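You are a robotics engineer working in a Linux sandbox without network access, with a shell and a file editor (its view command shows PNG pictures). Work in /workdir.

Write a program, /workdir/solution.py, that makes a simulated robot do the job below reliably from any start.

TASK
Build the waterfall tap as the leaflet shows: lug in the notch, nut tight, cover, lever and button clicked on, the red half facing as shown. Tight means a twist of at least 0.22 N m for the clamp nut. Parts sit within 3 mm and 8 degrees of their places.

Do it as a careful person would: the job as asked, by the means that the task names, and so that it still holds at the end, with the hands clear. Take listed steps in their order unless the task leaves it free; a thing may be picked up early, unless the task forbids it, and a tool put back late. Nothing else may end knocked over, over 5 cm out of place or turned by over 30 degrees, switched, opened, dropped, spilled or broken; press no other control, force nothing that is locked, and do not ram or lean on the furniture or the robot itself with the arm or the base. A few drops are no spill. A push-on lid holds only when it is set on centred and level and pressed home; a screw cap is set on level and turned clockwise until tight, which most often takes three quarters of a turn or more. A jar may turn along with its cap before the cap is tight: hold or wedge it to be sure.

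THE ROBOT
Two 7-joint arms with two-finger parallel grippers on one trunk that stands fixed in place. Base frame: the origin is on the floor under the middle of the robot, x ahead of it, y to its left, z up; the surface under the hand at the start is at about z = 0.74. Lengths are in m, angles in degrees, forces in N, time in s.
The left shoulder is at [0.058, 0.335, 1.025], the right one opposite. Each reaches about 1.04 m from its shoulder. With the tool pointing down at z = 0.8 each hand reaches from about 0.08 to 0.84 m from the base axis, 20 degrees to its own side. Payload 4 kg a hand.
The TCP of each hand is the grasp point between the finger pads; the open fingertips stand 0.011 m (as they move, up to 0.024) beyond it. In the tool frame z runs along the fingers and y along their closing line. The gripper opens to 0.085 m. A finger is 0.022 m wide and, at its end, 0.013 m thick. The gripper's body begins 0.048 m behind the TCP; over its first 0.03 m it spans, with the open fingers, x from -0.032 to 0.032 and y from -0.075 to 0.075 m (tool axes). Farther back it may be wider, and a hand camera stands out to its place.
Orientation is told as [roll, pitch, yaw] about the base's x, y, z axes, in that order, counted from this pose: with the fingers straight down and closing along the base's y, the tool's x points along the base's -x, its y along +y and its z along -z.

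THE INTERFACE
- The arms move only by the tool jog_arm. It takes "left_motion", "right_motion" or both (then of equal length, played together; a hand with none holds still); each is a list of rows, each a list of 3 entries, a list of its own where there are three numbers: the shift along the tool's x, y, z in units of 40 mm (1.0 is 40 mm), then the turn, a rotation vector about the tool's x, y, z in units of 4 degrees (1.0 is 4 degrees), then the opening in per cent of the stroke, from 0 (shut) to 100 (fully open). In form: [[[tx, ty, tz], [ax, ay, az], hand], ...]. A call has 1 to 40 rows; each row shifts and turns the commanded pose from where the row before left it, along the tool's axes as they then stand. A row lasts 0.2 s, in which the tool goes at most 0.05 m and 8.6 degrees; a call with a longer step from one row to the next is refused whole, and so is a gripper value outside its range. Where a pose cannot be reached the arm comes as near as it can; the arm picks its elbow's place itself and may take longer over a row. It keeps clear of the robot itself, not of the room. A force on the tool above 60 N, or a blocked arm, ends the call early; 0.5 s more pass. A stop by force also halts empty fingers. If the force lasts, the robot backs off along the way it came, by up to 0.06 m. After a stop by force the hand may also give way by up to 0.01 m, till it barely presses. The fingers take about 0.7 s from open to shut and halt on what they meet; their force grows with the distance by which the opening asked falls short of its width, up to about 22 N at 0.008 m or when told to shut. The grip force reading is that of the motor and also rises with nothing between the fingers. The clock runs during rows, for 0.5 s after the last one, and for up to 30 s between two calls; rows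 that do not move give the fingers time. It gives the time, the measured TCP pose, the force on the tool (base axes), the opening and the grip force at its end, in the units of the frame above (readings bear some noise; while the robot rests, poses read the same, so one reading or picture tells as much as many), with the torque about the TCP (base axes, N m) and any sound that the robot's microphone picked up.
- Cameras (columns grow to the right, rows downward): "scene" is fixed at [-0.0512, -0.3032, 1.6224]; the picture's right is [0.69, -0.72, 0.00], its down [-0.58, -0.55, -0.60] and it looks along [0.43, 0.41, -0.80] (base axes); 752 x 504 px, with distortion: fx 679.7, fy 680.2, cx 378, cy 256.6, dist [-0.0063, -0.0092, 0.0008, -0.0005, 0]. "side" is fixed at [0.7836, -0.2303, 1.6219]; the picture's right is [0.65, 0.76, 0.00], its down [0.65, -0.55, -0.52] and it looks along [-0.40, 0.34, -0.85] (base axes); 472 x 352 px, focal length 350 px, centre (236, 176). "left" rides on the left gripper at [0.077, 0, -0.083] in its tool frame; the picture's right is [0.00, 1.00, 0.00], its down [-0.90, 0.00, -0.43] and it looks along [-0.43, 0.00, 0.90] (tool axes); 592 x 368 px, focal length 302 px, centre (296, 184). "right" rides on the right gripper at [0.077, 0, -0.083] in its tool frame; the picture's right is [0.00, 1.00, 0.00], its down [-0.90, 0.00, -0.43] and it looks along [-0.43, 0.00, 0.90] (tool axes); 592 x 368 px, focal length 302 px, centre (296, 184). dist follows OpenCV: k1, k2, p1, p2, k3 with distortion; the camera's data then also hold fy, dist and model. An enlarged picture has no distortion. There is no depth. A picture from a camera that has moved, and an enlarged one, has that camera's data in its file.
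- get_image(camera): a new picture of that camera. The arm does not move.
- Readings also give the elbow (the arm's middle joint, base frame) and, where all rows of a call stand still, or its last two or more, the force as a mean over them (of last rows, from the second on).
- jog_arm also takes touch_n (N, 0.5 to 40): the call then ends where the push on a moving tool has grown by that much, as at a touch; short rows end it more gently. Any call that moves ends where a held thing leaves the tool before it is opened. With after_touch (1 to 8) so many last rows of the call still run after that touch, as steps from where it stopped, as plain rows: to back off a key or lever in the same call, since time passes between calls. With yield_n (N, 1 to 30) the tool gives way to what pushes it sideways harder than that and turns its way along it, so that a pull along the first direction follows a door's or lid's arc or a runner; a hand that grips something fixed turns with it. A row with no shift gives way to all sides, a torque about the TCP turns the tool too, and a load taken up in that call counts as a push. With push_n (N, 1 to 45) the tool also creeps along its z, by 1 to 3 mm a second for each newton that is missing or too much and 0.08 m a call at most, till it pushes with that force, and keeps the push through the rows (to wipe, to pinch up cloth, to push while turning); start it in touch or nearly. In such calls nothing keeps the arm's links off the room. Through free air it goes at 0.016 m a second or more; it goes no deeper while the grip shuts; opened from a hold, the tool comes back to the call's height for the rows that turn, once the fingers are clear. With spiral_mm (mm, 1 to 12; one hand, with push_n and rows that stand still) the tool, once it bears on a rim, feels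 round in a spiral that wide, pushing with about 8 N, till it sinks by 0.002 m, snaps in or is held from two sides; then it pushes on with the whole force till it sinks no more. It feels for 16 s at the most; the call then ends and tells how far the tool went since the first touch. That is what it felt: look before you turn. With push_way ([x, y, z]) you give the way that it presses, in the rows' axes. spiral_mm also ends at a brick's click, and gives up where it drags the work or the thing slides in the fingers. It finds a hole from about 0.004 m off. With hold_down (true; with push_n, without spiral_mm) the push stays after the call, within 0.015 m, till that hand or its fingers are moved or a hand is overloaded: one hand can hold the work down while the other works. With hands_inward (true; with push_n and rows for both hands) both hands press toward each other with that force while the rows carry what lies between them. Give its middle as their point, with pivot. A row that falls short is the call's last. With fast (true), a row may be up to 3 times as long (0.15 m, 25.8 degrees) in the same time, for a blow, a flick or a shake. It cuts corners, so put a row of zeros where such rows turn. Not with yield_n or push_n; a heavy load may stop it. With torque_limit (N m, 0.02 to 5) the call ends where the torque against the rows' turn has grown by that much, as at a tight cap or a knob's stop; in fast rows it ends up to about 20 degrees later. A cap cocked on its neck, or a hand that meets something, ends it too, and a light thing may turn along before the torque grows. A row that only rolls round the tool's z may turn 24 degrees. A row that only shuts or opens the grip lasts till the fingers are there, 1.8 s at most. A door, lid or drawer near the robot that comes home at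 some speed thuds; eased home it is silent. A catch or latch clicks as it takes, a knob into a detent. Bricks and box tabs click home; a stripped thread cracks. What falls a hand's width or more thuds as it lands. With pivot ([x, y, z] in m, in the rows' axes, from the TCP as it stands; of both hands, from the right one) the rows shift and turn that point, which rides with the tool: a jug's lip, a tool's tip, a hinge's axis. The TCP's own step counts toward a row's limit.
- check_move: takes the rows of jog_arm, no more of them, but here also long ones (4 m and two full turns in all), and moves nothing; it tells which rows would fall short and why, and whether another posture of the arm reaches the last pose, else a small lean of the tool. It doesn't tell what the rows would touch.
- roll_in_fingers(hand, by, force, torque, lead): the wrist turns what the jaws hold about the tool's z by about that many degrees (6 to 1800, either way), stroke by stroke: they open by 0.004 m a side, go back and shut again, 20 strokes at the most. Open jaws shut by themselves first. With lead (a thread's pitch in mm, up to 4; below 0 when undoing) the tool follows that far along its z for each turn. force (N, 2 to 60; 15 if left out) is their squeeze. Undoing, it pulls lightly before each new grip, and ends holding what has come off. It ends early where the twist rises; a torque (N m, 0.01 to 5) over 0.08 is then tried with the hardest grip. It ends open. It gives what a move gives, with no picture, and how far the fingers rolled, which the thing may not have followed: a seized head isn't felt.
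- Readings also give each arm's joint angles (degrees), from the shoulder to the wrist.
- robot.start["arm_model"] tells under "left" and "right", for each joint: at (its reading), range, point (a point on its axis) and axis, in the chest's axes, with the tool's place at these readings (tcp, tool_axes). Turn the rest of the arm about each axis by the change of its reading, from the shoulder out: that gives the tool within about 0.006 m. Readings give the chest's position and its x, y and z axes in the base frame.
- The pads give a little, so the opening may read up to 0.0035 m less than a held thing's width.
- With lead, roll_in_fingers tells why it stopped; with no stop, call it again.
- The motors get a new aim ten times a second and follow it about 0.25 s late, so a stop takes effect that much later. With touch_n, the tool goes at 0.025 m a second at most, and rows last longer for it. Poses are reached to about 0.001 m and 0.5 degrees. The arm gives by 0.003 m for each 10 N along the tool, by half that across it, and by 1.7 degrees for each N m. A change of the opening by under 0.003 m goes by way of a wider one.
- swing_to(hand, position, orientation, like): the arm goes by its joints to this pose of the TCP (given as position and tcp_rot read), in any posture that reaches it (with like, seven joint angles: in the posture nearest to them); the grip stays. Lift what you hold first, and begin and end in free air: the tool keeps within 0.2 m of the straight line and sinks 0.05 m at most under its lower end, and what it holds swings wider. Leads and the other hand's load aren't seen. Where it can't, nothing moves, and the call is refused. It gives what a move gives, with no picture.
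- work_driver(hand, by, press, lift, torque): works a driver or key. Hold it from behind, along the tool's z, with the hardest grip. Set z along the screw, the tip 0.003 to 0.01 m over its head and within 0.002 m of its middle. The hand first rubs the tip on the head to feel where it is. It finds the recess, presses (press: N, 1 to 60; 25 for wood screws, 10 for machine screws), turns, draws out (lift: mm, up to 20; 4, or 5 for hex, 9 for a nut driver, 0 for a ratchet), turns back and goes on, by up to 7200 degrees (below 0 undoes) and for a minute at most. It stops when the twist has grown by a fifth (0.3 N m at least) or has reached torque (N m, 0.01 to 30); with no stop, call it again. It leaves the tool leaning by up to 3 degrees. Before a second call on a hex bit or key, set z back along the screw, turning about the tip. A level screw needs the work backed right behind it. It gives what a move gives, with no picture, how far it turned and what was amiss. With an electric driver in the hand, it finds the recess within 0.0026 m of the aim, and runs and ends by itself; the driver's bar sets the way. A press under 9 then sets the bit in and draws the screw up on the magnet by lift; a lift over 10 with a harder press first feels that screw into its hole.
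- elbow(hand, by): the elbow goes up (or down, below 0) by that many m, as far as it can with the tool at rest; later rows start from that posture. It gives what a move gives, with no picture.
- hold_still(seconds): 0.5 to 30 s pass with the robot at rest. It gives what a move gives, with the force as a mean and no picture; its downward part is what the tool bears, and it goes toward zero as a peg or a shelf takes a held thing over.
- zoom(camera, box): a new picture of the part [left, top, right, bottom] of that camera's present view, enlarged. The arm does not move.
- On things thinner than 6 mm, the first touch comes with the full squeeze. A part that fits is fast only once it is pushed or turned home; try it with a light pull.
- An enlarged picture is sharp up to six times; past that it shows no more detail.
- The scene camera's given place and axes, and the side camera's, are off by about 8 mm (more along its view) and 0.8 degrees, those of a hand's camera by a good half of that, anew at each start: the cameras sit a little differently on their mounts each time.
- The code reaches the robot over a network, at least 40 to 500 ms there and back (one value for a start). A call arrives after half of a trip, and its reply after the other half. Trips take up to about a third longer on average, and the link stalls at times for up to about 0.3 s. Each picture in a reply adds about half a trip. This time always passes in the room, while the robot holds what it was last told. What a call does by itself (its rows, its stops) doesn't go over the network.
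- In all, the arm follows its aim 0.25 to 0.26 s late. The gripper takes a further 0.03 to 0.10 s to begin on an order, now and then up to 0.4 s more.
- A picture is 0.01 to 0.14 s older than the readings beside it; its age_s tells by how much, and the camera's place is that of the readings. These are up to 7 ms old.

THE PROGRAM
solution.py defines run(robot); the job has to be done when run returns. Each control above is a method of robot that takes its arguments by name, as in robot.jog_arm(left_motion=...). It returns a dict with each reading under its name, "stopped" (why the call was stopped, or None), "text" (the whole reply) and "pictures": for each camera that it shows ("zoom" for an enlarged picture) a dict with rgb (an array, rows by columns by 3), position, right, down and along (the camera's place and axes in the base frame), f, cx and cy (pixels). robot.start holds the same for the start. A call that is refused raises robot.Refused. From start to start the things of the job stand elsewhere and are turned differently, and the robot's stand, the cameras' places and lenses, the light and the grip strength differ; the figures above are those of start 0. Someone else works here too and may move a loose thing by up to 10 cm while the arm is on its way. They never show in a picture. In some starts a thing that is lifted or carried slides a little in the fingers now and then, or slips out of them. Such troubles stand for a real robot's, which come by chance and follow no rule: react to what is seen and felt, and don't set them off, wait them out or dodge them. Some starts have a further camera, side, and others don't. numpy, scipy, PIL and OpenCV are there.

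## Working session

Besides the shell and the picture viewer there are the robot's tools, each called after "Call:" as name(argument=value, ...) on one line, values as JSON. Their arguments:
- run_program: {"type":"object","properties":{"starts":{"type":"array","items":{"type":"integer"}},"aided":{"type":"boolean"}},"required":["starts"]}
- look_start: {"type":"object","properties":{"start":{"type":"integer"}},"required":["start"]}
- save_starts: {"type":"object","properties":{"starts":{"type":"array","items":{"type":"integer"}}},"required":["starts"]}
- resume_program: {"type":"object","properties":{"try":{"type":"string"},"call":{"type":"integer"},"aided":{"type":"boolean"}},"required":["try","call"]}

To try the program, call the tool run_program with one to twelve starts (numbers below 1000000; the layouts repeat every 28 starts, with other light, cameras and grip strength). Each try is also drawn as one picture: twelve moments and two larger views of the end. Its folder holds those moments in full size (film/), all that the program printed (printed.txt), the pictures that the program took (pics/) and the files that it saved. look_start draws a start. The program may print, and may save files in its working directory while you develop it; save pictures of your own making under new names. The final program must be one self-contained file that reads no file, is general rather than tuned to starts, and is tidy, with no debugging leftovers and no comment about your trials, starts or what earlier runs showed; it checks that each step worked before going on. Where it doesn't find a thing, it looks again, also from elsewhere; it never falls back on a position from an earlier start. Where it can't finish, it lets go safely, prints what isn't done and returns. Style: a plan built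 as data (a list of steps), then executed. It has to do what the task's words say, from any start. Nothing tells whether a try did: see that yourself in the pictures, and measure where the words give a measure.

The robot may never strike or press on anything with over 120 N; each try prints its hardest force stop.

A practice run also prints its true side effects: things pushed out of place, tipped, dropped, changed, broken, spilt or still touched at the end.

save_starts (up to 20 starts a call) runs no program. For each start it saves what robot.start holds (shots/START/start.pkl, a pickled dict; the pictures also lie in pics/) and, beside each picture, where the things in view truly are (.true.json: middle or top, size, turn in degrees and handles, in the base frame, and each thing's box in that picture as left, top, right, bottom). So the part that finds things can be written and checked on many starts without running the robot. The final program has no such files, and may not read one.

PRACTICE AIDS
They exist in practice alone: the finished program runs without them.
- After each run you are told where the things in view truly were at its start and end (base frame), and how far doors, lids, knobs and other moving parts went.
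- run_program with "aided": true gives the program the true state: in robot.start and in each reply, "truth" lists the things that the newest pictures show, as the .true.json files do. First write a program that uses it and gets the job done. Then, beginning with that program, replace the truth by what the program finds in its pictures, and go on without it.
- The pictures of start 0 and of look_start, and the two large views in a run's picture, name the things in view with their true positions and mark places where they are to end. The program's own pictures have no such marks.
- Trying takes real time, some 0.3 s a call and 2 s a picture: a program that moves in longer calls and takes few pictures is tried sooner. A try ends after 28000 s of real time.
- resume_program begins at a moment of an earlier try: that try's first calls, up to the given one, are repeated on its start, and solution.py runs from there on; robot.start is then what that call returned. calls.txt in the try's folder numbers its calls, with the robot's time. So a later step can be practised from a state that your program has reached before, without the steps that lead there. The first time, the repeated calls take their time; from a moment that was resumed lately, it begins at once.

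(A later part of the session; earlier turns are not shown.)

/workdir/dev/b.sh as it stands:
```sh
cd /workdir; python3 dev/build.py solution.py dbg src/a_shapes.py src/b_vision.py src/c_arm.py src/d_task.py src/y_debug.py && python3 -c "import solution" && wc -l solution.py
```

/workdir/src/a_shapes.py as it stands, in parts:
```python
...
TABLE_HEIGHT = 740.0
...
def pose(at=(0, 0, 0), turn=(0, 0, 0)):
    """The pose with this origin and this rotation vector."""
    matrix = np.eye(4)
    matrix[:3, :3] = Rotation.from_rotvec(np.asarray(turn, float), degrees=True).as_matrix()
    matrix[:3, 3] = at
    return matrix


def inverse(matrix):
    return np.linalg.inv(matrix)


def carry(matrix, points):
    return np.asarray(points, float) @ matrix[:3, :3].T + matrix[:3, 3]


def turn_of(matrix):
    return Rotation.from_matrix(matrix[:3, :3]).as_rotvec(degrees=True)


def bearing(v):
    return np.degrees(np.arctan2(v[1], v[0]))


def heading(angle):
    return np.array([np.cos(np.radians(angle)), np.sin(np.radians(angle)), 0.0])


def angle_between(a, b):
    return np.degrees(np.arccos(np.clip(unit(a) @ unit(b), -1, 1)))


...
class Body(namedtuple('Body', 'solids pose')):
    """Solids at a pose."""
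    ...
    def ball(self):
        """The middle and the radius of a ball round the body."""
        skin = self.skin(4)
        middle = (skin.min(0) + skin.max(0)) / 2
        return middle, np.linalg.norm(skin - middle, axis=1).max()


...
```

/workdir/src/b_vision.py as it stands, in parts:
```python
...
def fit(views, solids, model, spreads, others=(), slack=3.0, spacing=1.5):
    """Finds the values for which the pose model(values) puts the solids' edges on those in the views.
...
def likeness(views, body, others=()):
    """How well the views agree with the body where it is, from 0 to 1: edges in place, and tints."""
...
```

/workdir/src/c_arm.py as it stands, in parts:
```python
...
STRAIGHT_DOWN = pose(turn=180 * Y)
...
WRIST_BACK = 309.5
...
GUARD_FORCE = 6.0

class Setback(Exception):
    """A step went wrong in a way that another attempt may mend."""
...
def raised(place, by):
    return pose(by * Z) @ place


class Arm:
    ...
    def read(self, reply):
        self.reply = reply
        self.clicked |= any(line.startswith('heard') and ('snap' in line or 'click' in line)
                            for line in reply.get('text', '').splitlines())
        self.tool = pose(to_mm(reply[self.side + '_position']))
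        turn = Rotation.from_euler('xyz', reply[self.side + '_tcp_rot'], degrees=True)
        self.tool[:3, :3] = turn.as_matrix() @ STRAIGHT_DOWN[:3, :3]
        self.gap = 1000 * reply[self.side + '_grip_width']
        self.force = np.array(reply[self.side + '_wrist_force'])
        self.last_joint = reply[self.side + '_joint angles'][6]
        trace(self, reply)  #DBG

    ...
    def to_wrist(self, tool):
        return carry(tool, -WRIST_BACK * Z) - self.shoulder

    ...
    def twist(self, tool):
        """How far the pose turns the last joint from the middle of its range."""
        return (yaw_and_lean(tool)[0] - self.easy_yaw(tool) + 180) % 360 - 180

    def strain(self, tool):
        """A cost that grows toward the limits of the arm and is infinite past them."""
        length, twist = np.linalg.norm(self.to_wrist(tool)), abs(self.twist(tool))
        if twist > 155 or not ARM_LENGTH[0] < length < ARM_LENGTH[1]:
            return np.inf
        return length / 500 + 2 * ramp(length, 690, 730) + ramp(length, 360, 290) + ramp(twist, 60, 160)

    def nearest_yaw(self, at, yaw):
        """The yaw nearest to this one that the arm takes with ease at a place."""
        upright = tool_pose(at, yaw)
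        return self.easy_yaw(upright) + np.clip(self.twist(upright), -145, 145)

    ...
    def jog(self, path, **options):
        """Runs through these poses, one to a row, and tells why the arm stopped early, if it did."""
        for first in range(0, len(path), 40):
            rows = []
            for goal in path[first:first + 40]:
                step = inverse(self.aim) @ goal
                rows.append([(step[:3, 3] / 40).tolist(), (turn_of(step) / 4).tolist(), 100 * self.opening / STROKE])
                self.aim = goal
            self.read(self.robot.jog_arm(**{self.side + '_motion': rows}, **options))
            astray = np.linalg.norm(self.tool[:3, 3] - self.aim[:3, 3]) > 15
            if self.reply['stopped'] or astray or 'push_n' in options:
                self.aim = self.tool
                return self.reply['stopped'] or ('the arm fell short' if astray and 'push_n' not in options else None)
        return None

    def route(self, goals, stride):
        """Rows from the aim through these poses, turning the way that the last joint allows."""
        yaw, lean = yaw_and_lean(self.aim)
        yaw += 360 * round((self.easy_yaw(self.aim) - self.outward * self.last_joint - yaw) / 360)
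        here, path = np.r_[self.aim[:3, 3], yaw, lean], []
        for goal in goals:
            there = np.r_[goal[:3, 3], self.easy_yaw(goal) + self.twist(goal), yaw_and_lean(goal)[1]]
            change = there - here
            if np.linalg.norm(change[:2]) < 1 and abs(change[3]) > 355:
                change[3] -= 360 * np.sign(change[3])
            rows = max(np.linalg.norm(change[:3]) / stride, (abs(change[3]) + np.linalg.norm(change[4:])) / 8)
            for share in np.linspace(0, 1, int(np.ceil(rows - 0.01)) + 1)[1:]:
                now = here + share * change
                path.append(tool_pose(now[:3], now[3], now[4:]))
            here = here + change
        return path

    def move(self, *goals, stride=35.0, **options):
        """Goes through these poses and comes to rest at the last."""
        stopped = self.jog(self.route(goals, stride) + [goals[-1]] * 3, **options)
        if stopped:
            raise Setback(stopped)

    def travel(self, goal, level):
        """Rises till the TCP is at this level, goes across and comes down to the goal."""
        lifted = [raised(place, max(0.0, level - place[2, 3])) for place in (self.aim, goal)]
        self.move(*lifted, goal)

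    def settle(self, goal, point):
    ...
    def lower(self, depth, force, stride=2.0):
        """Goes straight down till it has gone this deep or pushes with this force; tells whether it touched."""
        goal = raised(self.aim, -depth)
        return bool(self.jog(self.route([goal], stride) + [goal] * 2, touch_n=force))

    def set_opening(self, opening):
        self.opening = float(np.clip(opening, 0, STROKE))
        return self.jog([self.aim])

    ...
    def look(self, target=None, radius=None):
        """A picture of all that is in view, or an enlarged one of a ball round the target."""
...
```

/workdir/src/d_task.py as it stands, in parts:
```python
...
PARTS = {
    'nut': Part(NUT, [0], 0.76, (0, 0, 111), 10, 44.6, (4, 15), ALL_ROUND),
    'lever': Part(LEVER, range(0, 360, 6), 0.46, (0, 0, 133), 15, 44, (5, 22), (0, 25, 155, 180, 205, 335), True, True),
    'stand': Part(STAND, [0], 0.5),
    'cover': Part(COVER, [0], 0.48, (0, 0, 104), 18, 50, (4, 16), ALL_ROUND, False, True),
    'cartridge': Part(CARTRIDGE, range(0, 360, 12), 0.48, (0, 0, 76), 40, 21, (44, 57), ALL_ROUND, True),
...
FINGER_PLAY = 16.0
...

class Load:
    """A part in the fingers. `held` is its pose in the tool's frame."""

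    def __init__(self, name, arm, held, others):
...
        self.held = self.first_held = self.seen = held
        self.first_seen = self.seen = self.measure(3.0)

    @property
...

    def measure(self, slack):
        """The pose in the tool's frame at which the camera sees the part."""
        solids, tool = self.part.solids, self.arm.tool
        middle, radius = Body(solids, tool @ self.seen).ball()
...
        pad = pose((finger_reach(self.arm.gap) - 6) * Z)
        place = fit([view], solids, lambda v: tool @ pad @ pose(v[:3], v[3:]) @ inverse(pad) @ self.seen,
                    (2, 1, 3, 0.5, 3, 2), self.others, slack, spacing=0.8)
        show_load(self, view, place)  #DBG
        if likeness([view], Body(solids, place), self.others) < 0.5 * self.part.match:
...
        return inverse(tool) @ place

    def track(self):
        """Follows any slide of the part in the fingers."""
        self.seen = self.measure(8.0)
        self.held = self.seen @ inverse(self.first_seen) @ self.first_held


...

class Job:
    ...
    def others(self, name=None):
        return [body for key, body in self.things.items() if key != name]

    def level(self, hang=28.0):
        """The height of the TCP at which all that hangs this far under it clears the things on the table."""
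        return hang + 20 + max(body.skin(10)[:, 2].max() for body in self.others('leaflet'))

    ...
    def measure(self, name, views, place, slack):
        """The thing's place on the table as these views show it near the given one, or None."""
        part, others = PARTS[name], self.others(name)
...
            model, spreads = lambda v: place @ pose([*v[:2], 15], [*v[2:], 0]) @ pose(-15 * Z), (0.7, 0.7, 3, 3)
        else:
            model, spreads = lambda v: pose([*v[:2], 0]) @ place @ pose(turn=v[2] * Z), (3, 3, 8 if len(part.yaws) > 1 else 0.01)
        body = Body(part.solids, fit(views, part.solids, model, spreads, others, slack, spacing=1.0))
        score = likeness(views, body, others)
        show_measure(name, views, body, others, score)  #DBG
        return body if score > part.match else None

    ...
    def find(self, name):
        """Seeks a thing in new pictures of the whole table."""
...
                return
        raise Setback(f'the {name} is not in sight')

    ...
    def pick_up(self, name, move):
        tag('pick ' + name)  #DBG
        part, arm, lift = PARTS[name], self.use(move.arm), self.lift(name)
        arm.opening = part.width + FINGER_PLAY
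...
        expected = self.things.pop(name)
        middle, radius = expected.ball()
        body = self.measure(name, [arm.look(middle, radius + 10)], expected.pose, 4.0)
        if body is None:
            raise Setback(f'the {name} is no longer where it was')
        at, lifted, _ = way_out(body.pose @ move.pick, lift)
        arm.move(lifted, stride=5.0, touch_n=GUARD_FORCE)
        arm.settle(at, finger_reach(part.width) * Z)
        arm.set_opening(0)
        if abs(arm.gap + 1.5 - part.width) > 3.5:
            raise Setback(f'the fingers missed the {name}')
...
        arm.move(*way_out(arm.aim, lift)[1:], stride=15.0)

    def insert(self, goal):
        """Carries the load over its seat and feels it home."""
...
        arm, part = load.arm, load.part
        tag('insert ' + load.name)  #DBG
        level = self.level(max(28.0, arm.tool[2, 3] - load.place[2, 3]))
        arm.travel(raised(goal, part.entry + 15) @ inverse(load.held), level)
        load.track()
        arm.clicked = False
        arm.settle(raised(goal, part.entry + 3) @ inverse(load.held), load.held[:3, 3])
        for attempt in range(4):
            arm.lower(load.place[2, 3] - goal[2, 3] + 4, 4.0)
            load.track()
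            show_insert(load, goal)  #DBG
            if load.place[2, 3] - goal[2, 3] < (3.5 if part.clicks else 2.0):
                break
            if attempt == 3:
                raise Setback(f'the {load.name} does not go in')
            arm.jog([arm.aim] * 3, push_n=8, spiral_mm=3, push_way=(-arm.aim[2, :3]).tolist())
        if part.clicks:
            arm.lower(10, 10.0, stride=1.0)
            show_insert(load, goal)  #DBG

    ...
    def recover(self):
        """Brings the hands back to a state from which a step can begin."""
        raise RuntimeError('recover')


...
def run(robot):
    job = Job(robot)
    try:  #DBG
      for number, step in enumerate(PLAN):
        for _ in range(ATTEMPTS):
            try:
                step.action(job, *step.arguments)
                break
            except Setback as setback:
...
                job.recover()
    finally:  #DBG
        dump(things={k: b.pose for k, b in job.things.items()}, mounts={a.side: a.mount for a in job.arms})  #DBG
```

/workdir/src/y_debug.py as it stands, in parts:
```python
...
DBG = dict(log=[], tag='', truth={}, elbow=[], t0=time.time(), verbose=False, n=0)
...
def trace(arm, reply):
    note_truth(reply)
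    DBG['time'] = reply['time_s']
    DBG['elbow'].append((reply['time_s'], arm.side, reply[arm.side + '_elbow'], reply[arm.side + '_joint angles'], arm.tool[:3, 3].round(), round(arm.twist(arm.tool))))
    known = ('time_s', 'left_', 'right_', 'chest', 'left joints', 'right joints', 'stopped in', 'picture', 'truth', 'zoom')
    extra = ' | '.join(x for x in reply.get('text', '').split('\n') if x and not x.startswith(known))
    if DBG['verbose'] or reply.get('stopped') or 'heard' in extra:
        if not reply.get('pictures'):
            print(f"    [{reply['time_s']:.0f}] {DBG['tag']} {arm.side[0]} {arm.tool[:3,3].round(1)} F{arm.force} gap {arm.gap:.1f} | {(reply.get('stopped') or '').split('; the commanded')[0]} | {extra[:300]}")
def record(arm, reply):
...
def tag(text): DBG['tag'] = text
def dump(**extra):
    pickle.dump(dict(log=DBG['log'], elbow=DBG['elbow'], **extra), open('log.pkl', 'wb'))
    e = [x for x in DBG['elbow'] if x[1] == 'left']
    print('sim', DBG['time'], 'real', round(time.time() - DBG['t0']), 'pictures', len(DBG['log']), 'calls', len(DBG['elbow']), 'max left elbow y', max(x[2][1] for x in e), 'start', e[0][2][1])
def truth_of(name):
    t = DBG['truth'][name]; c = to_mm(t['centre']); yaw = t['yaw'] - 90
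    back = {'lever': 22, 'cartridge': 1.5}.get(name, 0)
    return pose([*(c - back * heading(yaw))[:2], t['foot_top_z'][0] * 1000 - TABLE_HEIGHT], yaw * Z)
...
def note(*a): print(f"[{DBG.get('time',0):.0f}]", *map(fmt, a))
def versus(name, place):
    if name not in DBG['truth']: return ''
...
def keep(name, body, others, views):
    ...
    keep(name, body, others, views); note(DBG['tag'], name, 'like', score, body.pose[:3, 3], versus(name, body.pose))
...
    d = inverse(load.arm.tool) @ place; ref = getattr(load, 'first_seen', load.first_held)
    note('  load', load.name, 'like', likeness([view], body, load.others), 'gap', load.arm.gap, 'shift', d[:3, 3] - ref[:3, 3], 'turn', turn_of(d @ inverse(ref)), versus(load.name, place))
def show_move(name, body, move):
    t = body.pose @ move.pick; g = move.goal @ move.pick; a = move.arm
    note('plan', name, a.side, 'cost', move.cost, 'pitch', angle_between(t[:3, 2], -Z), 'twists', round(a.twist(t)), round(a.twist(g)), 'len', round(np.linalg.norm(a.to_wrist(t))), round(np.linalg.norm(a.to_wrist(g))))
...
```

```bash
cd /workdir; python3 - <<'E'
s=open('src/c_arm.py').read()
s=s.replace("ARM_LENGTH = (290.0, 728.0)\n","UPPER_ARM, FOREARM = 421.0, 314.0\nARM_LENGTH = (290.0, 728.0)\n")
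s=s.replace("        self.last_joint = reply[self.side + '_joint angles'][6]\n","        self.joints = np.array(reply[self.side + '_joint angles'])\n")
s=s.replace("self.outward * self.last_joint","self.outward * self.joints[6]")
s=s.replace("twist > 155 or","twist > 148 or").replace("-145, 145)","-90, 90)")
s=s.replace('''    def nearest_yaw(self''','''    def posture(self, tool):
        """Roughly the joint angles that reach the pose with the elbow up."""
        wrist = self.to_wrist(tool)
        length = min(np.linalg.norm(wrist), UPPER_ARM + FOREARM - 1)
        bend = np.arccos((length ** 2 - UPPER_ARM ** 2 - FOREARM ** 2) / (2 * UPPER_ARM * FOREARM))
        tilt = angle_between(wrist, Z) - np.degrees(np.arcsin(FOREARM * np.sin(bend) / length))
        forearm = heading(bearing(wrist)) * np.sin(np.radians(tilt) + bend) + Z * np.cos(np.radians(tilt) + bend)
        return np.array([-self.outward * bearing(wrist), tilt, 0, np.degrees(bend), 0,
                         angle_between(forearm, tool[:3, 2]), -self.outward * self.twist(tool)])

    def nearest_yaw(self''')
s=s.replace('''            astray = np.linalg.norm(self.tool[:3, 3] - self.aim[:3, 3]) > 15
            if self.reply['stopped'] or astray or 'push_n' in options:
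                self.aim = self.tool
                return self.reply['stopped'] or ('the arm fell short' if astray and 'push_n' not in options else None)
''','''            stopped = self.reply['stopped'] or ('the arm fell short' if 'out of reach' in self.reply['text'] else None)
            if stopped or 'push_n' in options or np.linalg.norm(self.tool[:3, 3] - self.aim[:3, 3]) > 15:
                self.aim = self.tool
            if stopped:
                return stopped
''')
s=s.replace('''    def travel(self, goal, level):
        """Rises till the TCP is at this level, goes across and comes down to the goal."""
        lifted = [raised(place, max(0.0, level - place[2, 3])) for place in (self.aim, goal)]
        self.move(*lifted, goal)
''','''    def travel(self, goal, level, loaded=False):
        """Rises till the TCP is at this level, goes across and comes down to the goal."""
        lifted = [raised(place, max(0.0, level - place[2, 3])) for place in (self.aim, goal)]
        if loaded:
            return self.move(*lifted, goal)
        self.move(*lifted)
        if np.abs(self.joints - self.posture(self.aim))[[0, 2]].max() > 30:
            self.raise_elbow(raised(goal, max(0.0, level + 30 - goal[2, 3])))
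        if self.aim[2, 3] > goal[2, 3] + 0.1:
            self.move(goal)

    def raise_elbow(self, tool):
        """Takes the elbow-up posture again, from which the arm drifts as it moves; the tool waits at this pose."""
        self.move(tool)
        turn = Rotation.from_matrix(tool[:3, :3] @ STRAIGHT_DOWN[:3, :3].T).as_euler('xyz', degrees=True)
        try:
            self.read(self.robot.swing_to(hand=self.side, position=((tool[:3, 3] + TABLE_HEIGHT * Z) / 1000).tolist(),
                                          orientation=turn.tolist(), like=self.posture(tool).tolist()))
        except self.robot.Refused as refusal:
            print('REFUSED', refusal)  #DBG
            return
        DBG['swings'] = DBG.get('swings', 0) + 1  #DBG
        if self.reply['stopped']:
            self.aim = self.tool
        self.move(tool)
''')
open('src/c_arm.py','w').write(s)

s=open('src/d_task.py').read()
a=s.index('class Load:'); b=s.index('# ---------------------------------------------------------------- the job')
s=s[:a]+'''class Load:
    """A part in the fingers. `held` is its pose in the tool's frame, `home` the pose from which it was taken."""

    def __init__(self, name, arm, home, others):
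        self.name, self.part, self.arm, self.others = name, PARTS[name], arm, others
        self.home, self.held = home, inverse(arm.tool) @ home

    @property
    def place(self):
        return self.arm.tool @ self.held

    def track(self, grounded=False):
        """Measures how the part lies in the fingers: they centre it as they shut, and it may slide later."""
        solids, tool, place = self.part.solids, self.arm.tool, self.place
        middle, radius = Body(solids, place).ball()
        view = self.arm.look(middle, radius + 6)
        closing = tool[:3, 1]
        free = np.cross(closing, Z) if grounded else Z
        if self.name == 'rod':
            knob = pose(84 * Z)
            model, spreads = lambda v: pose(v[0] * closing + v[1] * free) @ place @ knob @ pose(turn=[*v[2:], 0]) @ inverse(knob), (1, 3, 3, 3)
        else:
            model, spreads = lambda v: pose(v[0] * closing + v[1] * free) @ place @ pose(turn=v[2] * Z), (1, 3, 3 if len(self.part.yaws) > 1 else 0.01)
        seen = fit([view], solids, model, spreads, self.others, 3.0 if grounded else 8.0, spacing=0.8)
        show_load(self, view, seen)  #DBG
        if likeness([view], Body(solids, seen), self.others) < 0.5 * self.part.match:
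            raise Setback(f'the {self.name} is not seen in the fingers')
        self.held = inverse(tool) @ seen


'''+s[b:]
s=s.replace('''        held = inverse(arm.tool) @ body.pose
        held = pose(-carry(held, np.mean(part.band) * Z)[1] * Y) @ held
        self.load = Load(name, arm, held, self.others())
''','''        self.load = Load(name, arm, body.pose, self.others())
        self.load.track(grounded=True)
''')
s=s.replace("@ inverse(load.held), level)","@ inverse(load.held), level, loaded=True)")
s=s.replace('''        raise RuntimeError('recover')
''','''        tag('recover')  #DBG
        load = self.load
        if load and load.arm.gap > load.part.width - 5:
            arm = load.arm
            arm.travel(raised(load.home, 45) @ inverse(load.held), self.level(arm.tool[2, 3] - load.place[2, 3]), loaded=True)
            arm.lower(50, 4.0)
        self.load = None
        for arm in self.arms:
            if arm not in self.parked:
                arm.set_opening(max(arm.gap + FINGER_PLAY, 30))
                arm.move(raised(arm.aim, 16), raised(arm.aim, 16) @ pose(-40 * Z), stride=10.0)
''')
s=s.replace('''        for offset in (0, 40, -30):
''','''        if name == 'rod':
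            self.things.pop('stand', None)
        for offset in (0, 40, -30):
''')
s=s.replace('''                job.recover()
    finally''','''                job.recover()
                if 'not in sight' in str(setback) or 'no grasp' in str(setback): return  #DBG
    finally''')
s=s.replace("print(f'{step.title}: {setback}')","print(f'SETBACK {step.title}: {setback}')")
open('src/d_task.py','w').write(s)

s=open('src/y_debug.py').read()
a=s.index('def show_load'); b=s.index('def show_move')
s=s[:a]+'''def show_load(load, view, place):
    body = Body(load.part.solids, place); keep(load.name, body, load.others, [view])
    d = inverse(load.arm.tool) @ place; ref = load.held
    true = carry(inverse(load.arm.tool), truth_of(load.name)[:3, 3]).round(1) if load.name in DBG['truth'] else ''
    note('  load', load.name, 'like', likeness([view], body, load.others), 'gap', round(load.arm.gap, 1), 'shift', (d[:3, 3] - ref[:3, 3]).round(1), 'turn', turn_of(d @ inverse(ref)).round(1), 'true', true, versus(load.name, place))
'''+s[b:]
s=s.replace("'start', e[0][2][1])","'swings', DBG.get('swings'))")
s=s.replace("""{(reply.get('stopped') or '').split('; the commanded')[0]}""","""{(reply.get('stopped') or '').split('; the commanded')[0].replace('the force on the tool changed by as much as was asked', 'touch').replace('stopped in ', '')}""")
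s+='''
_print = print
def print(*a, **k):
    with open('trace.txt', 'a') as f: _print(*a, **k, file=f)
    if a and str(a[0]).startswith(('SETBACK', 'NO ', 'sim', 'Not done')): _print(*a, **k)
'''
open('src/y_debug.py','w').write(s)
E
sh dev/b.sh
```

```text
1271 solution.py
```

Call:
run_program(starts=[0,2,4,5,6,7,8,9,10,11,12,13], aided=true)

```text
start 0: the program ran to its end; ended at 539 s after 220 calls; force stops 0; side effects: none; picture: runs/023_start0/film.png
truly, at the start (base frame, m): flow comb middle [0.295, 0.2, 0.753], turned 92.0 degrees; tap cartridge middle [0.467, 0.247, 0.775], turned -143.0 degrees; pop-up rod middle [0.356, 0.142, 0.79], turned -96.0 degrees; clamp nut middle [0.461, 0.133, 0.748], turned 142.0 degrees; dome cover middle [0.345, -0.045, 0.753], turned -2.0 degrees; mixer lever middle [0.366, -0.18, 0.752], turned -74.0 degrees; red and blue index button middle [0.589, -0.237, 0.747], turned 7.0 degrees; rod stand middle [0.356, 0.143, 0.756], turned -96.0 degrees; leaflet middle [0.719, 0.07, 0.873], turned -96.0 degrees
truly, at the end (base frame, m): flow comb middle [0.38, 0.019, 0.815], turned 90.0 degrees; tap cartridge middle [0.437, 0.24, 0.754], turned -55.0 degrees; pop-up rod middle [0.356, 0.142, 0.79], turned -96.0 degrees; clamp nut middle [0.461, 0.133, 0.748], turned 142.0 degrees; dome cover middle [0.345, -0.045, 0.753], turned -2.0 degrees; mixer lever middle [0.366, -0.18, 0.752], turned -74.0 degrees; red and blue index button middle [0.589, -0.237, 0.747], turned 7.0 degrees; rod stand middle [0.356, 0.143, 0.756], turned -96.0 degrees; leaflet middle [0.719, 0.07, 0.873], turned -96.0 degrees
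SETBACK set the cartridge in, lug in the notch: stopped in row 10 (left hand): the held thing left the tool; the commanded pose is now the measured one
SETBACK set the cartridge in, lug in the notch: the cartridge is not in sight
sim 538.8 real 529 pictures 69 calls 153 max left elbow y 0.406 swings 10

start 2: the program crashed; ended at 873 s after 338 calls; force stops 0; side effects: none; picture: runs/023_start2/film.png
truly, at the start (base frame, m): flow comb middle [0.523, 0.096, 0.753], turned 20.0 degrees; tap cartridge middle [0.639, -0.076, 0.775], turned 74.0 degrees; pop-up rod middle [0.425, 0.127, 0.79], turned -95.0 degrees; clamp nut middle [0.664, 0.221, 0.748], turned -82.0 degrees; dome cover middle [0.447, -0.066, 0.753], turned -172.0 degrees; mixer lever middle [0.54, -0.064, 0.752], turned -152.0 degrees; red and blue index button middle [0.38, -0.039, 0.747], turned -78.0 degrees; rod stand middle [0.425, 0.128, 0.756], turned -95.0 degrees
truly, at the end (base frame, m): flow comb middle [0.43, 0.02, 0.815], turned -90.0 degrees; tap cartridge middle [0.503, 0.02, 0.851], turned -94.0 degrees; pop-up rod middle [0.489, 0.111, 0.745], turned -56.0 degrees; clamp nut middle [0.505, 0.02, 0.853], turned -127.0 degrees; dome cover middle [0.505, 0.02, 0.857], turned -128.0 degrees; mixer lever middle [0.483, 0.019, 0.885], turned -89.0 degrees; red and blue index button middle [0.505, 0.019, 0.899], turned -90.0 degrees; rod stand middle [0.424, 0.127, 0.756], turned -96.0 degrees
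SETBACK set the rod into its guide: the rod does not go in
SETBACK set the rod into its guide: the arm fell short
SETBACK set the rod into its guide: the arm fell short
SETBACK set the rod into its guide: the arm fell short
sim 872.5 real 914 pictures 72 calls 268 max left elbow y 0.4018 swings 11
Traceback (most recent call last):
  File "solution.py", line 1198, in run
    step.action(job, *step.arguments)
    ~~~~~~~~~~~^^^^^^^^^^^^^^^^^^^^^^
  File "solution.py", line 1119, in fit_part
    self.find(name)
    ~~~~~~~~~^^^^^^
  File "solution.py", line 1020, in find
    if self.locate('stand' if name == 'rod' else name, self.table_chart(self.survey_round_tap(offset))):
                                                                        ~~~~~~~~~~~~~~~~~~~~~^^^^^^^^
  File "solution.py", line 914, in survey_round_tap
    return self.survey([(x + 80 + offset, y, 170 + 2 * offset, 390), (x - 90 + offset, y, 170 + 2 * offset, 350)])
           ~~~~~~~~~~~^^^^^^^^^^^^^^^^^^^^^^^^^^^^^^^^^^^^^^^^^^^^^^^^^^^^^^^^^^^^^^^^^^^^^^^^^^^^^^^^^^^^^^^^^^^^
  File "solution.py", line 908, in survey
    arm.travel(tool, 230)
    ~~~~~~~~~~^^^^^^^^^^^
  File "solution.py", line 680, in travel
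    self.move(*lifted)
    ~~~~~~~~~^^^^^^^^^
  File "solution.py", line 673, in move
    raise Setback(stopped)
<run_path>.Setback: the arm fell short

During handling of the above exception, another exception occurred:

Traceback (most recent call last):
  File "solution.py", line 1202, in run
    job.recover()
    ~~~~~~~~~~~^^
  File "solution.py", line 1168, in recover
    arm.move(raised(arm.aim, 16), raised(arm.aim, 16) @ pose(-40 * Z), stride=10.0)
    ~~~~~~~~^^^^^^^^^^^^^^^^^^^^^^^^^^^^^^^^^^^^^^^^^^^^^^^^^^^^^^^^^^^^^^^^^^^^^^^
  File "solution.py", line 673, in move
    raise Setback(stopped)
<run_path>.Setback: the arm fell short

start 4: the program ran to its end; ended at 887 s after 373 calls; force stops 0; side effects: none; picture: runs/023_start4/film.png
truly, at the start (base frame, m): flow comb middle [0.504, 0.114, 0.753], turned 106.0 degrees; tap cartridge middle [0.337, -0.251, 0.775], turned -144.0 degrees; pop-up rod middle [0.453, 0.193, 0.79], turned -120.0 degrees; clamp nut middle [0.329, 0.072, 0.748], turned -159.0 degrees; dome cover middle [0.36, -0.167, 0.753], turned -118.0 degrees; mixer lever middle [0.53, -0.252, 0.752], turned -145.0 degrees; red and blue index button middle [0.336, 0.169, 0.747], turned 45.0 degrees; rod stand middle [0.453, 0.195, 0.756], turned -120.0 degrees; leaflet middle [0.712, 0.072, 0.873], turned -84.0 degrees
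truly, at the end (base frame, m): flow comb middle [0.33, -0.03, 0.815], turned 90.0 degrees; tap cartridge middle [0.403, -0.03, 0.851], turned -91.0 degrees; pop-up rod middle [0.454, -0.051, 0.758], turned 114.0 degrees; clamp nut middle [0.405, -0.03, 0.853], turned -70.0 degrees; dome cover middle [0.405, -0.03, 0.857], turned 1.0 degrees; mixer lever middle [0.383, -0.03, 0.885], turned -91.0 degrees; red and blue index button middle [0.405, -0.03, 0.899], turned -90.0 degrees; rod stand middle [0.454, 0.193, 0.756], turned -120.0 degrees
SETBACK set the rod into its guide: the rod is not seen in the fingers
sim 886.9 real 978 pictures 80 calls 295 max left elbow y 0.4271 swings 14

start 5: the program crashed; ended at 322 s after 147 calls; force stops 0; side effects: none; picture: runs/023_start5/film.png
truly, at the start (base frame, m): flow comb middle [0.442, 0.205, 0.753], turned -121.0 degrees; tap cartridge middle [0.409, 0.133, 0.775], turned 15.0 degrees; pop-up rod middle [0.335, 0.117, 0.79], turned -114.0 degrees; clamp nut middle [0.339, 0.274, 0.748], turned 59.0 degrees; dome cover middle [0.367, -0.185, 0.753], turned 10.0 degrees; mixer lever middle [0.448, -0.287, 0.752], turned -51.0 degrees; red and blue index button middle [0.394, -0.095, 0.747], turned -58.0 degrees; leaflet middle [0.734, 0.147, 0.873], turned -99.0 degrees; rod stand middle [0.335, 0.119, 0.756], turned -114.0 degrees
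truly, at the end (base frame, m): flow comb middle [0.33, 0.02, 0.815], turned 90.0 degrees; tap cartridge middle [0.403, 0.02, 0.851], turned -88.0 degrees; pop-up rod middle [0.335, 0.117, 0.79], turned -114.0 degrees; clamp nut middle [0.339, 0.274, 0.748], turned 59.0 degrees; dome cover middle [0.367, -0.185, 0.753], turned 10.0 degrees; mixer lever middle [0.448, -0.287, 0.752], turned -51.0 degrees; red and blue index button middle [0.394, -0.095, 0.747], turned -58.0 degrees; rod stand middle [0.335, 0.119, 0.756], turned -114.0 degrees; leaflet middle [0.734, 0.147, 0.873], turned -99.0 degrees
SETBACK set the nut on: the arm fell short
SETBACK set the nut on: the arm fell short
sim 322.3 real 350 pictures 40 calls 109 max left elbow y 0.4223 swings 5
Traceback (most recent call last):
  File "solution.py", line 1198, in run
    step.action(job, *step.arguments)
    ~~~~~~~~~~~^^^^^^^^^^^^^^^^^^^^^^
  File "solution.py", line 1121, in fit_part
    self.pick_up(name, move)
    ~~~~~~~~~~~~^^^^^^^^^^^^
  File "solution.py", line 1072, in pick_up
    arm.travel(way_out(self.things[name].pose @ move.pick, lift)[-1], self.level())
    ~~~~~~~~~~^^^^^^^^^^^^^^^^^^^^^^^^^^^^^^^^^^^^^^^^^^^^^^^^^^^^^^^^^^^^^^^^^^^^^
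  File "solution.py", line 680, in travel
    self.move(*lifted)
    ~~~~~~~~~^^^^^^^^^
  File "solution.py", line 673, in move
    raise Setback(stopped)
<run_path>.Setback: the arm fell short

During handling of the above exception, another exception occurred:

Traceback (most recent call last):
  File "solution.py", line 1202, in run
    job.recover()
    ~~~~~~~~~~~^^
  File "solution.py", line 1168, in recover
    arm.move(raised(arm.aim, 16), raised(arm.aim, 16) @ pose(-40 * Z), stride=10.0)
    ~~~~~~~~^^^^^^^^^^^^^^^^^^^^^^^^^^^^^^^^^^^^^^^^^^^^^^^^^^^^^^^^^^^^^^^^^^^^^^^
  File "solution.py", line 673, in move
    raise Setback(stopped)
<run_path>.Setback: the arm fell short

start 6: the program ran to its end; ended at 770 s after 291 calls; force stops 0; side effects: none; picture: runs/023_start6/film.png
truly, at the start (base frame, m): flow comb middle [0.414, -0.017, 0.753], turned 1.0 degrees; tap cartridge middle [0.533, 0.311, 0.775], turned 109.0 degrees; pop-up rod middle [0.682, 0.245, 0.79], turned -71.0 degrees; clamp nut middle [0.529, 0.194, 0.748], turned 179.0 degrees; dome cover middle [0.468, -0.105, 0.753], turned -5.0 degrees; mixer lever middle [0.52, -0.193, 0.752], turned -112.0 degrees; red and blue index button middle [0.694, -0.202, 0.747], turned 130.0 degrees; rod stand middle [0.681, 0.247, 0.756], turned -71.0 degrees
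truly, at the end (base frame, m): flow comb middle [0.48, 0.019, 0.815], turned 89.0 degrees; tap cartridge middle [0.554, 0.019, 0.851], turned -88.0 degrees; pop-up rod middle [0.725, 0.079, 0.745], turned 174.0 degrees; clamp nut middle [0.555, 0.02, 0.853], turned -122.0 degrees; dome cover middle [0.555, 0.02, 0.857], turned 40.0 degrees; mixer lever middle [0.534, 0.017, 0.885], turned -84.0 degrees; red and blue index button middle [0.555, 0.02, 0.899], turned -91.0 degrees
sim 770.1 real 803 pictures 70 calls 223 max left elbow y 0.3936 swings 6

start 7: the program ran to its end; ended at 1071 s after 440 calls; force stops 0; side effects: none; picture: runs/023_start7/film.png
truly, at the start (base frame, m): flow comb middle [0.39, 0.1, 0.753], turned -109.0 degrees; tap cartridge middle [0.559, 0.337, 0.775], turned -171.0 degrees; pop-up rod middle [0.487, 0.163, 0.79], turned -86.0 degrees; clamp nut middle [0.366, 0.235, 0.748], turned 104.0 degrees; dome cover middle [0.544, 0.022, 0.753], turned 61.0 degrees; mixer lever middle [0.418, -0.112, 0.752], turned -55.0 degrees; red and blue index button middle [0.317, 0.029, 0.747], turned -79.0 degrees; rod stand middle [0.486, 0.164, 0.756], turned -86.0 degrees
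truly, at the end (base frame, m): flow comb middle [0.379, 0.019, 0.815], turned -90.0 degrees; tap cartridge middle [0.453, 0.02, 0.851], turned -92.0 degrees; pop-up rod middle [0.488, 0.19, 0.773], turned -165.0 degrees; clamp nut middle [0.455, 0.02, 0.853], turned 125.0 degrees; dome cover middle [0.455, 0.02, 0.857], turned -44.0 degrees; mixer lever middle [0.433, 0.02, 0.885], turned -90.0 degrees; red and blue index button middle [0.455, 0.02, 0.899], turned -90.0 degrees; rod stand middle [0.487, 0.158, 0.756], turned -84.0 degrees
SETBACK set the rod into its guide: the rod does not go in
SETBACK set the rod into its guide: the fingers missed the rod
SETBACK set the rod into its guide: the fingers missed the rod
SETBACK set the rod into its guide: the fingers missed the rod
SETBACK set the rod into its guide: the fingers missed the rod
sim 1070.5 real 1217 pictures 98 calls 344 max left elbow y 0.5478 swings 15

start 8: the program crashed; ended at 328 s after 127 calls; force stops 0; side effects: none; picture: runs/023_start8/film.png
truly, at the start (base frame, m): flow comb middle [0.399, -0.05, 0.753], turned -118.0 degrees; tap cartridge middle [0.308, -0.222, 0.775], turned -143.0 degrees; pop-up rod middle [0.446, 0.119, 0.79], turned -91.0 degrees; clamp nut middle [0.277, -0.09, 0.748], turned 27.0 degrees; dome cover middle [0.513, -0.038, 0.753], turned -125.0 degrees; mixer lever middle [0.486, -0.368, 0.752], turned -4.0 degrees; red and blue index button middle [0.479, -0.102, 0.747], turned 123.0 degrees; rod stand middle [0.445, 0.12, 0.756], turned -91.0 degrees; leaflet middle [0.718, -0.246, 0.873], turned -99.0 degrees
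truly, at the end (base frame, m): flow comb middle [0.399, -0.05, 0.753], turned -118.0 degrees; tap cartridge middle [0.308, -0.222, 0.775], turned -143.0 degrees; pop-up rod middle [0.446, 0.119, 0.79], turned -91.0 degrees; clamp nut middle [0.277, -0.09, 0.748], turned 27.0 degrees; dome cover middle [0.513, -0.038, 0.753], turned -125.0 degrees; mixer lever middle [0.486, -0.368, 0.752], turned -4.0 degrees; red and blue index button middle [0.479, -0.102, 0.747], turned 123.0 degrees; rod stand middle [0.445, 0.12, 0.756], turned -91.0 degrees; leaflet middle [0.718, -0.246, 0.873], turned -99.0 degrees
SETBACK set the comb into the spout: the comb does not go in
SETBACK set the comb into the spout: the arm fell short
sim 327.6 real 368 pictures 37 calls 92 max left elbow y 0.3762 swings 6
Traceback (most recent call last):
  File "solution.py", line 1198, in run
    step.action(job, *step.arguments)
    ~~~~~~~~~~~^^^^^^^^^^^^^^^^^^^^^^
  File "solution.py", line 1119, in fit_part
    self.find(name)
    ~~~~~~~~~^^^^^^
  File "solution.py", line 1020, in find
    if self.locate('stand' if name == 'rod' else name, self.table_chart(self.survey_round_tap(offset))):
                                                                        ~~~~~~~~~~~~~~~~~~~~~^^^^^^^^
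  File "solution.py", line 914, in survey_round_tap
    return self.survey([(x + 80 + offset, y, 170 + 2 * offset, 390), (x - 90 + offset, y, 170 + 2 * offset, 350)])
           ~~~~~~~~~~~^^^^^^^^^^^^^^^^^^^^^^^^^^^^^^^^^^^^^^^^^^^^^^^^^^^^^^^^^^^^^^^^^^^^^^^^^^^^^^^^^^^^^^^^^^^^
  File "solution.py", line 908, in survey
    arm.travel(tool, 230)
    ~~~~~~~~~~^^^^^^^^^^^
  File "solution.py", line 680, in travel
    self.move(*lifted)
    ~~~~~~~~~^^^^^^^^^
  File "solution.py", line 673, in move
    raise Setback(stopped)
<run_path>.Setback: the arm fell short

During handling of the above exception, another exception occurred:

Traceback (most recent call last):
  File "solution.py", line 1202, in run
    job.recover()
    ~~~~~~~~~~~^^
  File "solution.py", line 1168, in recover
    arm.move(raised(arm.aim, 16), raised(arm.aim, 16) @ pose(-40 * Z), stride=10.0)
    ~~~~~~~~^^^^^^^^^^^^^^^^^^^^^^^^^^^^^^^^^^^^^^^^^^^^^^^^^^^^^^^^^^^^^^^^^^^^^^^
  File "solution.py", line 673, in move
    raise Setback(stopped)
<run_path>.Setback: the arm fell short

start 9: the program crashed; ended at 665 s after 288 calls; force stops 0; side effects: none; picture: runs/023_start9/film.png
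truly, at the start (base frame, m): flow comb middle [0.501, 0.126, 0.753], turned 78.0 degrees; tap cartridge middle [0.403, -0.014, 0.775], turned -180.0 degrees; pop-up rod middle [0.589, 0.133, 0.79], turned -64.0 degrees; clamp nut middle [0.363, 0.058, 0.748], turned -143.0 degrees; dome cover middle [0.428, -0.202, 0.753], turned 146.0 degrees; mixer lever middle [0.603, 0.022, 0.752], turned -147.0 degrees; red and blue index button middle [0.514, 0.036, 0.747], turned -40.0 degrees; rod stand middle [0.588, 0.134, 0.756], turned -64.0 degrees; leaflet middle [0.828, -0.2, 0.873], turned -72.0 degrees
truly, at the end (base frame, m): flow comb middle [0.43, -0.081, 0.815], turned 90.0 degrees; tap cartridge middle [0.503, -0.08, 0.851], turned -90.0 degrees; pop-up rod middle [0.59, 0.133, 0.79], turned -65.0 degrees; clamp nut middle [0.505, -0.08, 0.853], turned -177.0 degrees; dome cover middle [0.505, -0.08, 0.857], turned -109.0 degrees; mixer lever middle [0.483, -0.082, 0.885], turned -86.0 degrees; red and blue index button middle [0.505, -0.08, 0.899], turned -90.0 degrees; rod stand middle [0.588, 0.134, 0.756], turned -64.0 degrees; leaflet middle [0.828, -0.2, 0.873], turned -72.0 degrees
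SETBACK set the rod into its guide: the rod is not seen in the fingers
SETBACK set the rod into its guide: the arm fell short
sim 664.6 real 719 pictures 66 calls 224 max left elbow y 0.3893 swings 6
Traceback (most recent call last):
  File "solution.py", line 1198, in run
    step.action(job, *step.arguments)
    ~~~~~~~~~~~^^^^^^^^^^^^^^^^^^^^^^
  File "solution.py", line 1119, in fit_part
    self.find(name)
    ~~~~~~~~~^^^^^^
  File "solution.py", line 1020, in find
    if self.locate('stand' if name == 'rod' else name, self.table_chart(self.survey_round_tap(offset))):
                                                                        ~~~~~~~~~~~~~~~~~~~~~^^^^^^^^
  File "solution.py", line 914, in survey_round_tap
    return self.survey([(x + 80 + offset, y, 170 + 2 * offset, 390), (x - 90 + offset, y, 170 + 2 * offset, 350)])
           ~~~~~~~~~~~^^^^^^^^^^^^^^^^^^^^^^^^^^^^^^^^^^^^^^^^^^^^^^^^^^^^^^^^^^^^^^^^^^^^^^^^^^^^^^^^^^^^^^^^^^^^
  File "solution.py", line 908, in survey
    arm.travel(tool, 230)
    ~~~~~~~~~~^^^^^^^^^^^
  File "solution.py", line 680, in travel
    self.move(*lifted)
    ~~~~~~~~~^^^^^^^^^
  File "solution.py", line 673, in move
    raise Setback(stopped)
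<run_path>.Setback: the arm fell short

During handling of the above exception, another exception occurred:

Traceback (most recent call last):
  File "solution.py", line 1202, in run
    job.recover()
    ~~~~~~~~~~~^^
  File "solution.py", line 1168, in recover
    arm.move(raised(arm.aim, 16), raised(arm.aim, 16) @ pose(-40 * Z), stride=10.0)
    ~~~~~~~~^^^^^^^^^^^^^^^^^^^^^^^^^^^^^^^^^^^^^^^^^^^^^^^^^^^^^^^^^^^^^^^^^^^^^^^
  File "solution.py", line 673, in move
    raise Setback(stopped)
<run_path>.Setback: the arm fell short

start 10: the program crashed; ended at 316 s after 127 calls; force stops 0; side effects: none; picture: runs/023_start10/film.png
truly, at the start (base frame, m): flow comb middle [0.287, 0.192, 0.753], turned 145.0 degrees; tap cartridge middle [0.343, 0.119, 0.775], turned -71.0 degrees; pop-up rod middle [0.364, 0.222, 0.79], turned -116.0 degrees; clamp nut middle [0.5, 0.074, 0.748], turned 170.0 degrees; dome cover middle [0.356, -0.083, 0.753], turned -106.0 degrees; mixer lever middle [0.386, -0.285, 0.752], turned -25.0 degrees; red and blue index button middle [0.337, -0.197, 0.747], turned -41.0 degrees; rod stand middle [0.364, 0.223, 0.756], turned -116.0 degrees; leaflet middle [0.746, 0.101, 0.873], turned -99.0 degrees
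truly, at the end (base frame, m): flow comb middle [0.287, 0.192, 0.753], turned 143.0 degrees; tap cartridge middle [0.343, 0.119, 0.775], turned -71.0 degrees; pop-up rod middle [0.364, 0.222, 0.79], turned -116.0 degrees; clamp nut middle [0.5, 0.074, 0.748], turned 170.0 degrees; dome cover middle [0.356, -0.083, 0.753], turned -106.0 degrees; mixer lever middle [0.386, -0.285, 0.752], turned -25.0 degrees; red and blue index button middle [0.337, -0.197, 0.747], turned -41.0 degrees; rod stand middle [0.364, 0.223, 0.756], turned -116.0 degrees
SETBACK set the comb into the spout: the comb does not go in
SETBACK set the comb into the spout: the arm fell short
sim 316.2 real 348 pictures 37 calls 91 max left elbow y 0.4132 swings 7
Traceback (most recent call last):
  File "solution.py", line 1198, in run
    step.action(job, *step.arguments)
    ~~~~~~~~~~~^^^^^^^^^^^^^^^^^^^^^^
  File "solution.py", line 1119, in fit_part
    self.find(name)
    ~~~~~~~~~^^^^^^
  File "solution.py", line 1020, in find
    if self.locate('stand' if name == 'rod' else name, self.table_chart(self.survey_round_tap(offset))):
                                                                        ~~~~~~~~~~~~~~~~~~~~~^^^^^^^^
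  File "solution.py", line 914, in survey_round_tap
    return self.survey([(x + 80 + offset, y, 170 + 2 * offset, 390), (x - 90 + offset, y, 170 + 2 * offset, 350)])
           ~~~~~~~~~~~^^^^^^^^^^^^^^^^^^^^^^^^^^^^^^^^^^^^^^^^^^^^^^^^^^^^^^^^^^^^^^^^^^^^^^^^^^^^^^^^^^^^^^^^^^^^
  File "solution.py", line 908, in survey
    arm.travel(tool, 230)
    ~~~~~~~~~~^^^^^^^^^^^
  File "solution.py", line 680, in travel
    self.move(*lifted)
    ~~~~~~~~~^^^^^^^^^
  File "solution.py", line 673, in move
    raise Setback(stopped)
<run_path>.Setback: the arm fell short

During handling of the above exception, another exception occurred:

Traceback (most recent call last):
  File "solution.py", line 1202, in run
    job.recover()
    ~~~~~~~~~~~^^
  File "solution.py", line 1168, in recover
    arm.move(raised(arm.aim, 16), raised(arm.aim, 16) @ pose(-40 * Z), stride=10.0)
    ~~~~~~~~^^^^^^^^^^^^^^^^^^^^^^^^^^^^^^^^^^^^^^^^^^^^^^^^^^^^^^^^^^^^^^^^^^^^^^^
  File "solution.py", line 673, in move
    raise Setback(stopped)
<run_path>.Setback: the arm fell short

start 11: the program ran to its end; ended at 837 s after 377 calls; force stops 0; side effects: none; picture: runs/023_start11/film.png
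truly, at the start (base frame, m): flow comb middle [0.517, 0.233, 0.753], turned 43.0 degrees; tap cartridge middle [0.421, 0.394, 0.775], turned -23.0 degrees; pop-up rod middle [0.361, 0.319, 0.79], turned -115.0 degrees; clamp nut middle [0.337, 0.181, 0.748], turned -23.0 degrees; dome cover middle [0.404, -0.163, 0.753], turned 136.0 degrees; mixer lever middle [0.51, -0.186, 0.752], turned -128.0 degrees; red and blue index button middle [0.482, -0.023, 0.747], turned 124.0 degrees; rod stand middle [0.361, 0.321, 0.756], turned -115.0 degrees; leaflet middle [0.713, -0.012, 0.873], turned -94.0 degrees
truly, at the end (base frame, m): flow comb middle [0.38, 0.07, 0.815], turned -90.0 degrees; tap cartridge middle [0.453, 0.07, 0.851], turned -89.0 degrees; pop-up rod middle [0.506, 0.07, 0.799], turned -159.0 degrees; clamp nut middle [0.455, 0.07, 0.853], turned 18.0 degrees; dome cover middle [0.455, 0.07, 0.857], turned 106.0 degrees; mixer lever middle [0.433, 0.07, 0.885], turned -89.0 degrees; red and blue index button middle [0.455, 0.07, 0.899], turned -91.0 degrees; rod stand middle [0.361, 0.321, 0.756], turned -115.0 degrees
SETBACK set the comb into the spout: stopped in row 12 (left hand): the held thing left the tool; the commanded pose is now the measured one
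SETBACK set the comb into the spout: stopped in row 5 (left hand): the force on the tool changed by as much as was asked; the commanded pose now lies on the row's line, as far along as the tool got
SETBACK set the nut on: the fingers missed the nut
sim 837.3 real 881 pictures 93 calls 286 max left elbow y 0.5409 swings 8

start 12: the program ran to its end; ended at 772 s after 321 calls; force stops 0; side effects: none; picture: runs/023_start12/film.png
truly, at the start (base frame, m): flow comb middle [0.379, -0.209, 0.753], turned -171.0 degrees; tap cartridge middle [0.363, 0.07, 0.775], turned 174.0 degrees; pop-up rod middle [0.432, 0.116, 0.79], turned -79.0 degrees; clamp nut middle [0.274, 0.03, 0.748], turned 39.0 degrees; dome cover middle [0.466, -0.286, 0.753], turned -94.0 degrees; mixer lever middle [0.293, -0.235, 0.752], turned 102.0 degrees; red and blue index button middle [0.551, -0.058, 0.747], turned 47.0 degrees; rod stand middle [0.431, 0.118, 0.756], turned -79.0 degrees; leaflet middle [0.734, -0.176, 0.873], turned -78.0 degrees
truly, at the end (base frame, m): flow comb middle [0.329, -0.081, 0.815], turned -90.0 degrees; tap cartridge middle [0.403, -0.08, 0.851], turned -89.0 degrees; pop-up rod middle [0.456, -0.077, 0.799], turned 169.0 degrees; clamp nut middle [0.405, -0.08, 0.853], turned 10.0 degrees; dome cover middle [0.405, -0.08, 0.857], turned -20.0 degrees; mixer lever middle [0.383, -0.082, 0.885], turned -84.0 degrees; red and blue index button middle [0.405, -0.08, 0.899], turned -90.0 degrees; rod stand middle [0.431, 0.117, 0.756], turned -79.0 degrees
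sim 772.0 real 856 pictures 73 calls 250 max left elbow y 0.4446 swings 10

start 13: the program ran to its end; ended at 234 s after 93 calls; force stops 0; side effects: none; picture: runs/023_start13/film.png
truly, at the start (base frame, m): flow comb middle [0.389, -0.157, 0.753], turned 21.0 degrees; tap cartridge middle [0.546, -0.202, 0.775], turned 45.0 degrees; pop-up rod middle [0.364, 0.139, 0.79], turned -127.0 degrees; clamp nut middle [0.566, 0.14, 0.748], turned -87.0 degrees; dome cover middle [0.581, -0.096, 0.753], turned -90.0 degrees; mixer lever middle [0.413, -0.277, 0.752], turned -111.0 degrees; red and blue index button middle [0.594, -0.283, 0.747], turned 22.0 degrees; rod stand middle [0.365, 0.14, 0.756], turned -127.0 degrees; leaflet middle [0.783, -0.087, 0.873], turned -84.0 degrees
truly, at the end (base frame, m): flow comb middle [0.389, -0.157, 0.753], turned 21.0 degrees; tap cartridge middle [0.546, -0.202, 0.775], turned 45.0 degrees; pop-up rod middle [0.364, 0.139, 0.79], turned -127.0 degrees; clamp nut middle [0.566, 0.14, 0.748], turned -87.0 degrees; dome cover middle [0.581, -0.096, 0.753], turned -90.0 degrees; mixer lever middle [0.413, -0.277, 0.752], turned -111.0 degrees; red and blue index button middle [0.594, -0.283, 0.747], turned 22.0 degrees; rod stand middle [0.365, 0.14, 0.756], turned -127.0 degrees; leaflet middle [0.783, -0.087, 0.873], turned -84.0 degrees
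SETBACK set the comb into the spout: no grasp takes the comb to its seat
sim 234.3 real 256 pictures 32 calls 63 max left elbow y 0.3932 swings 5
```

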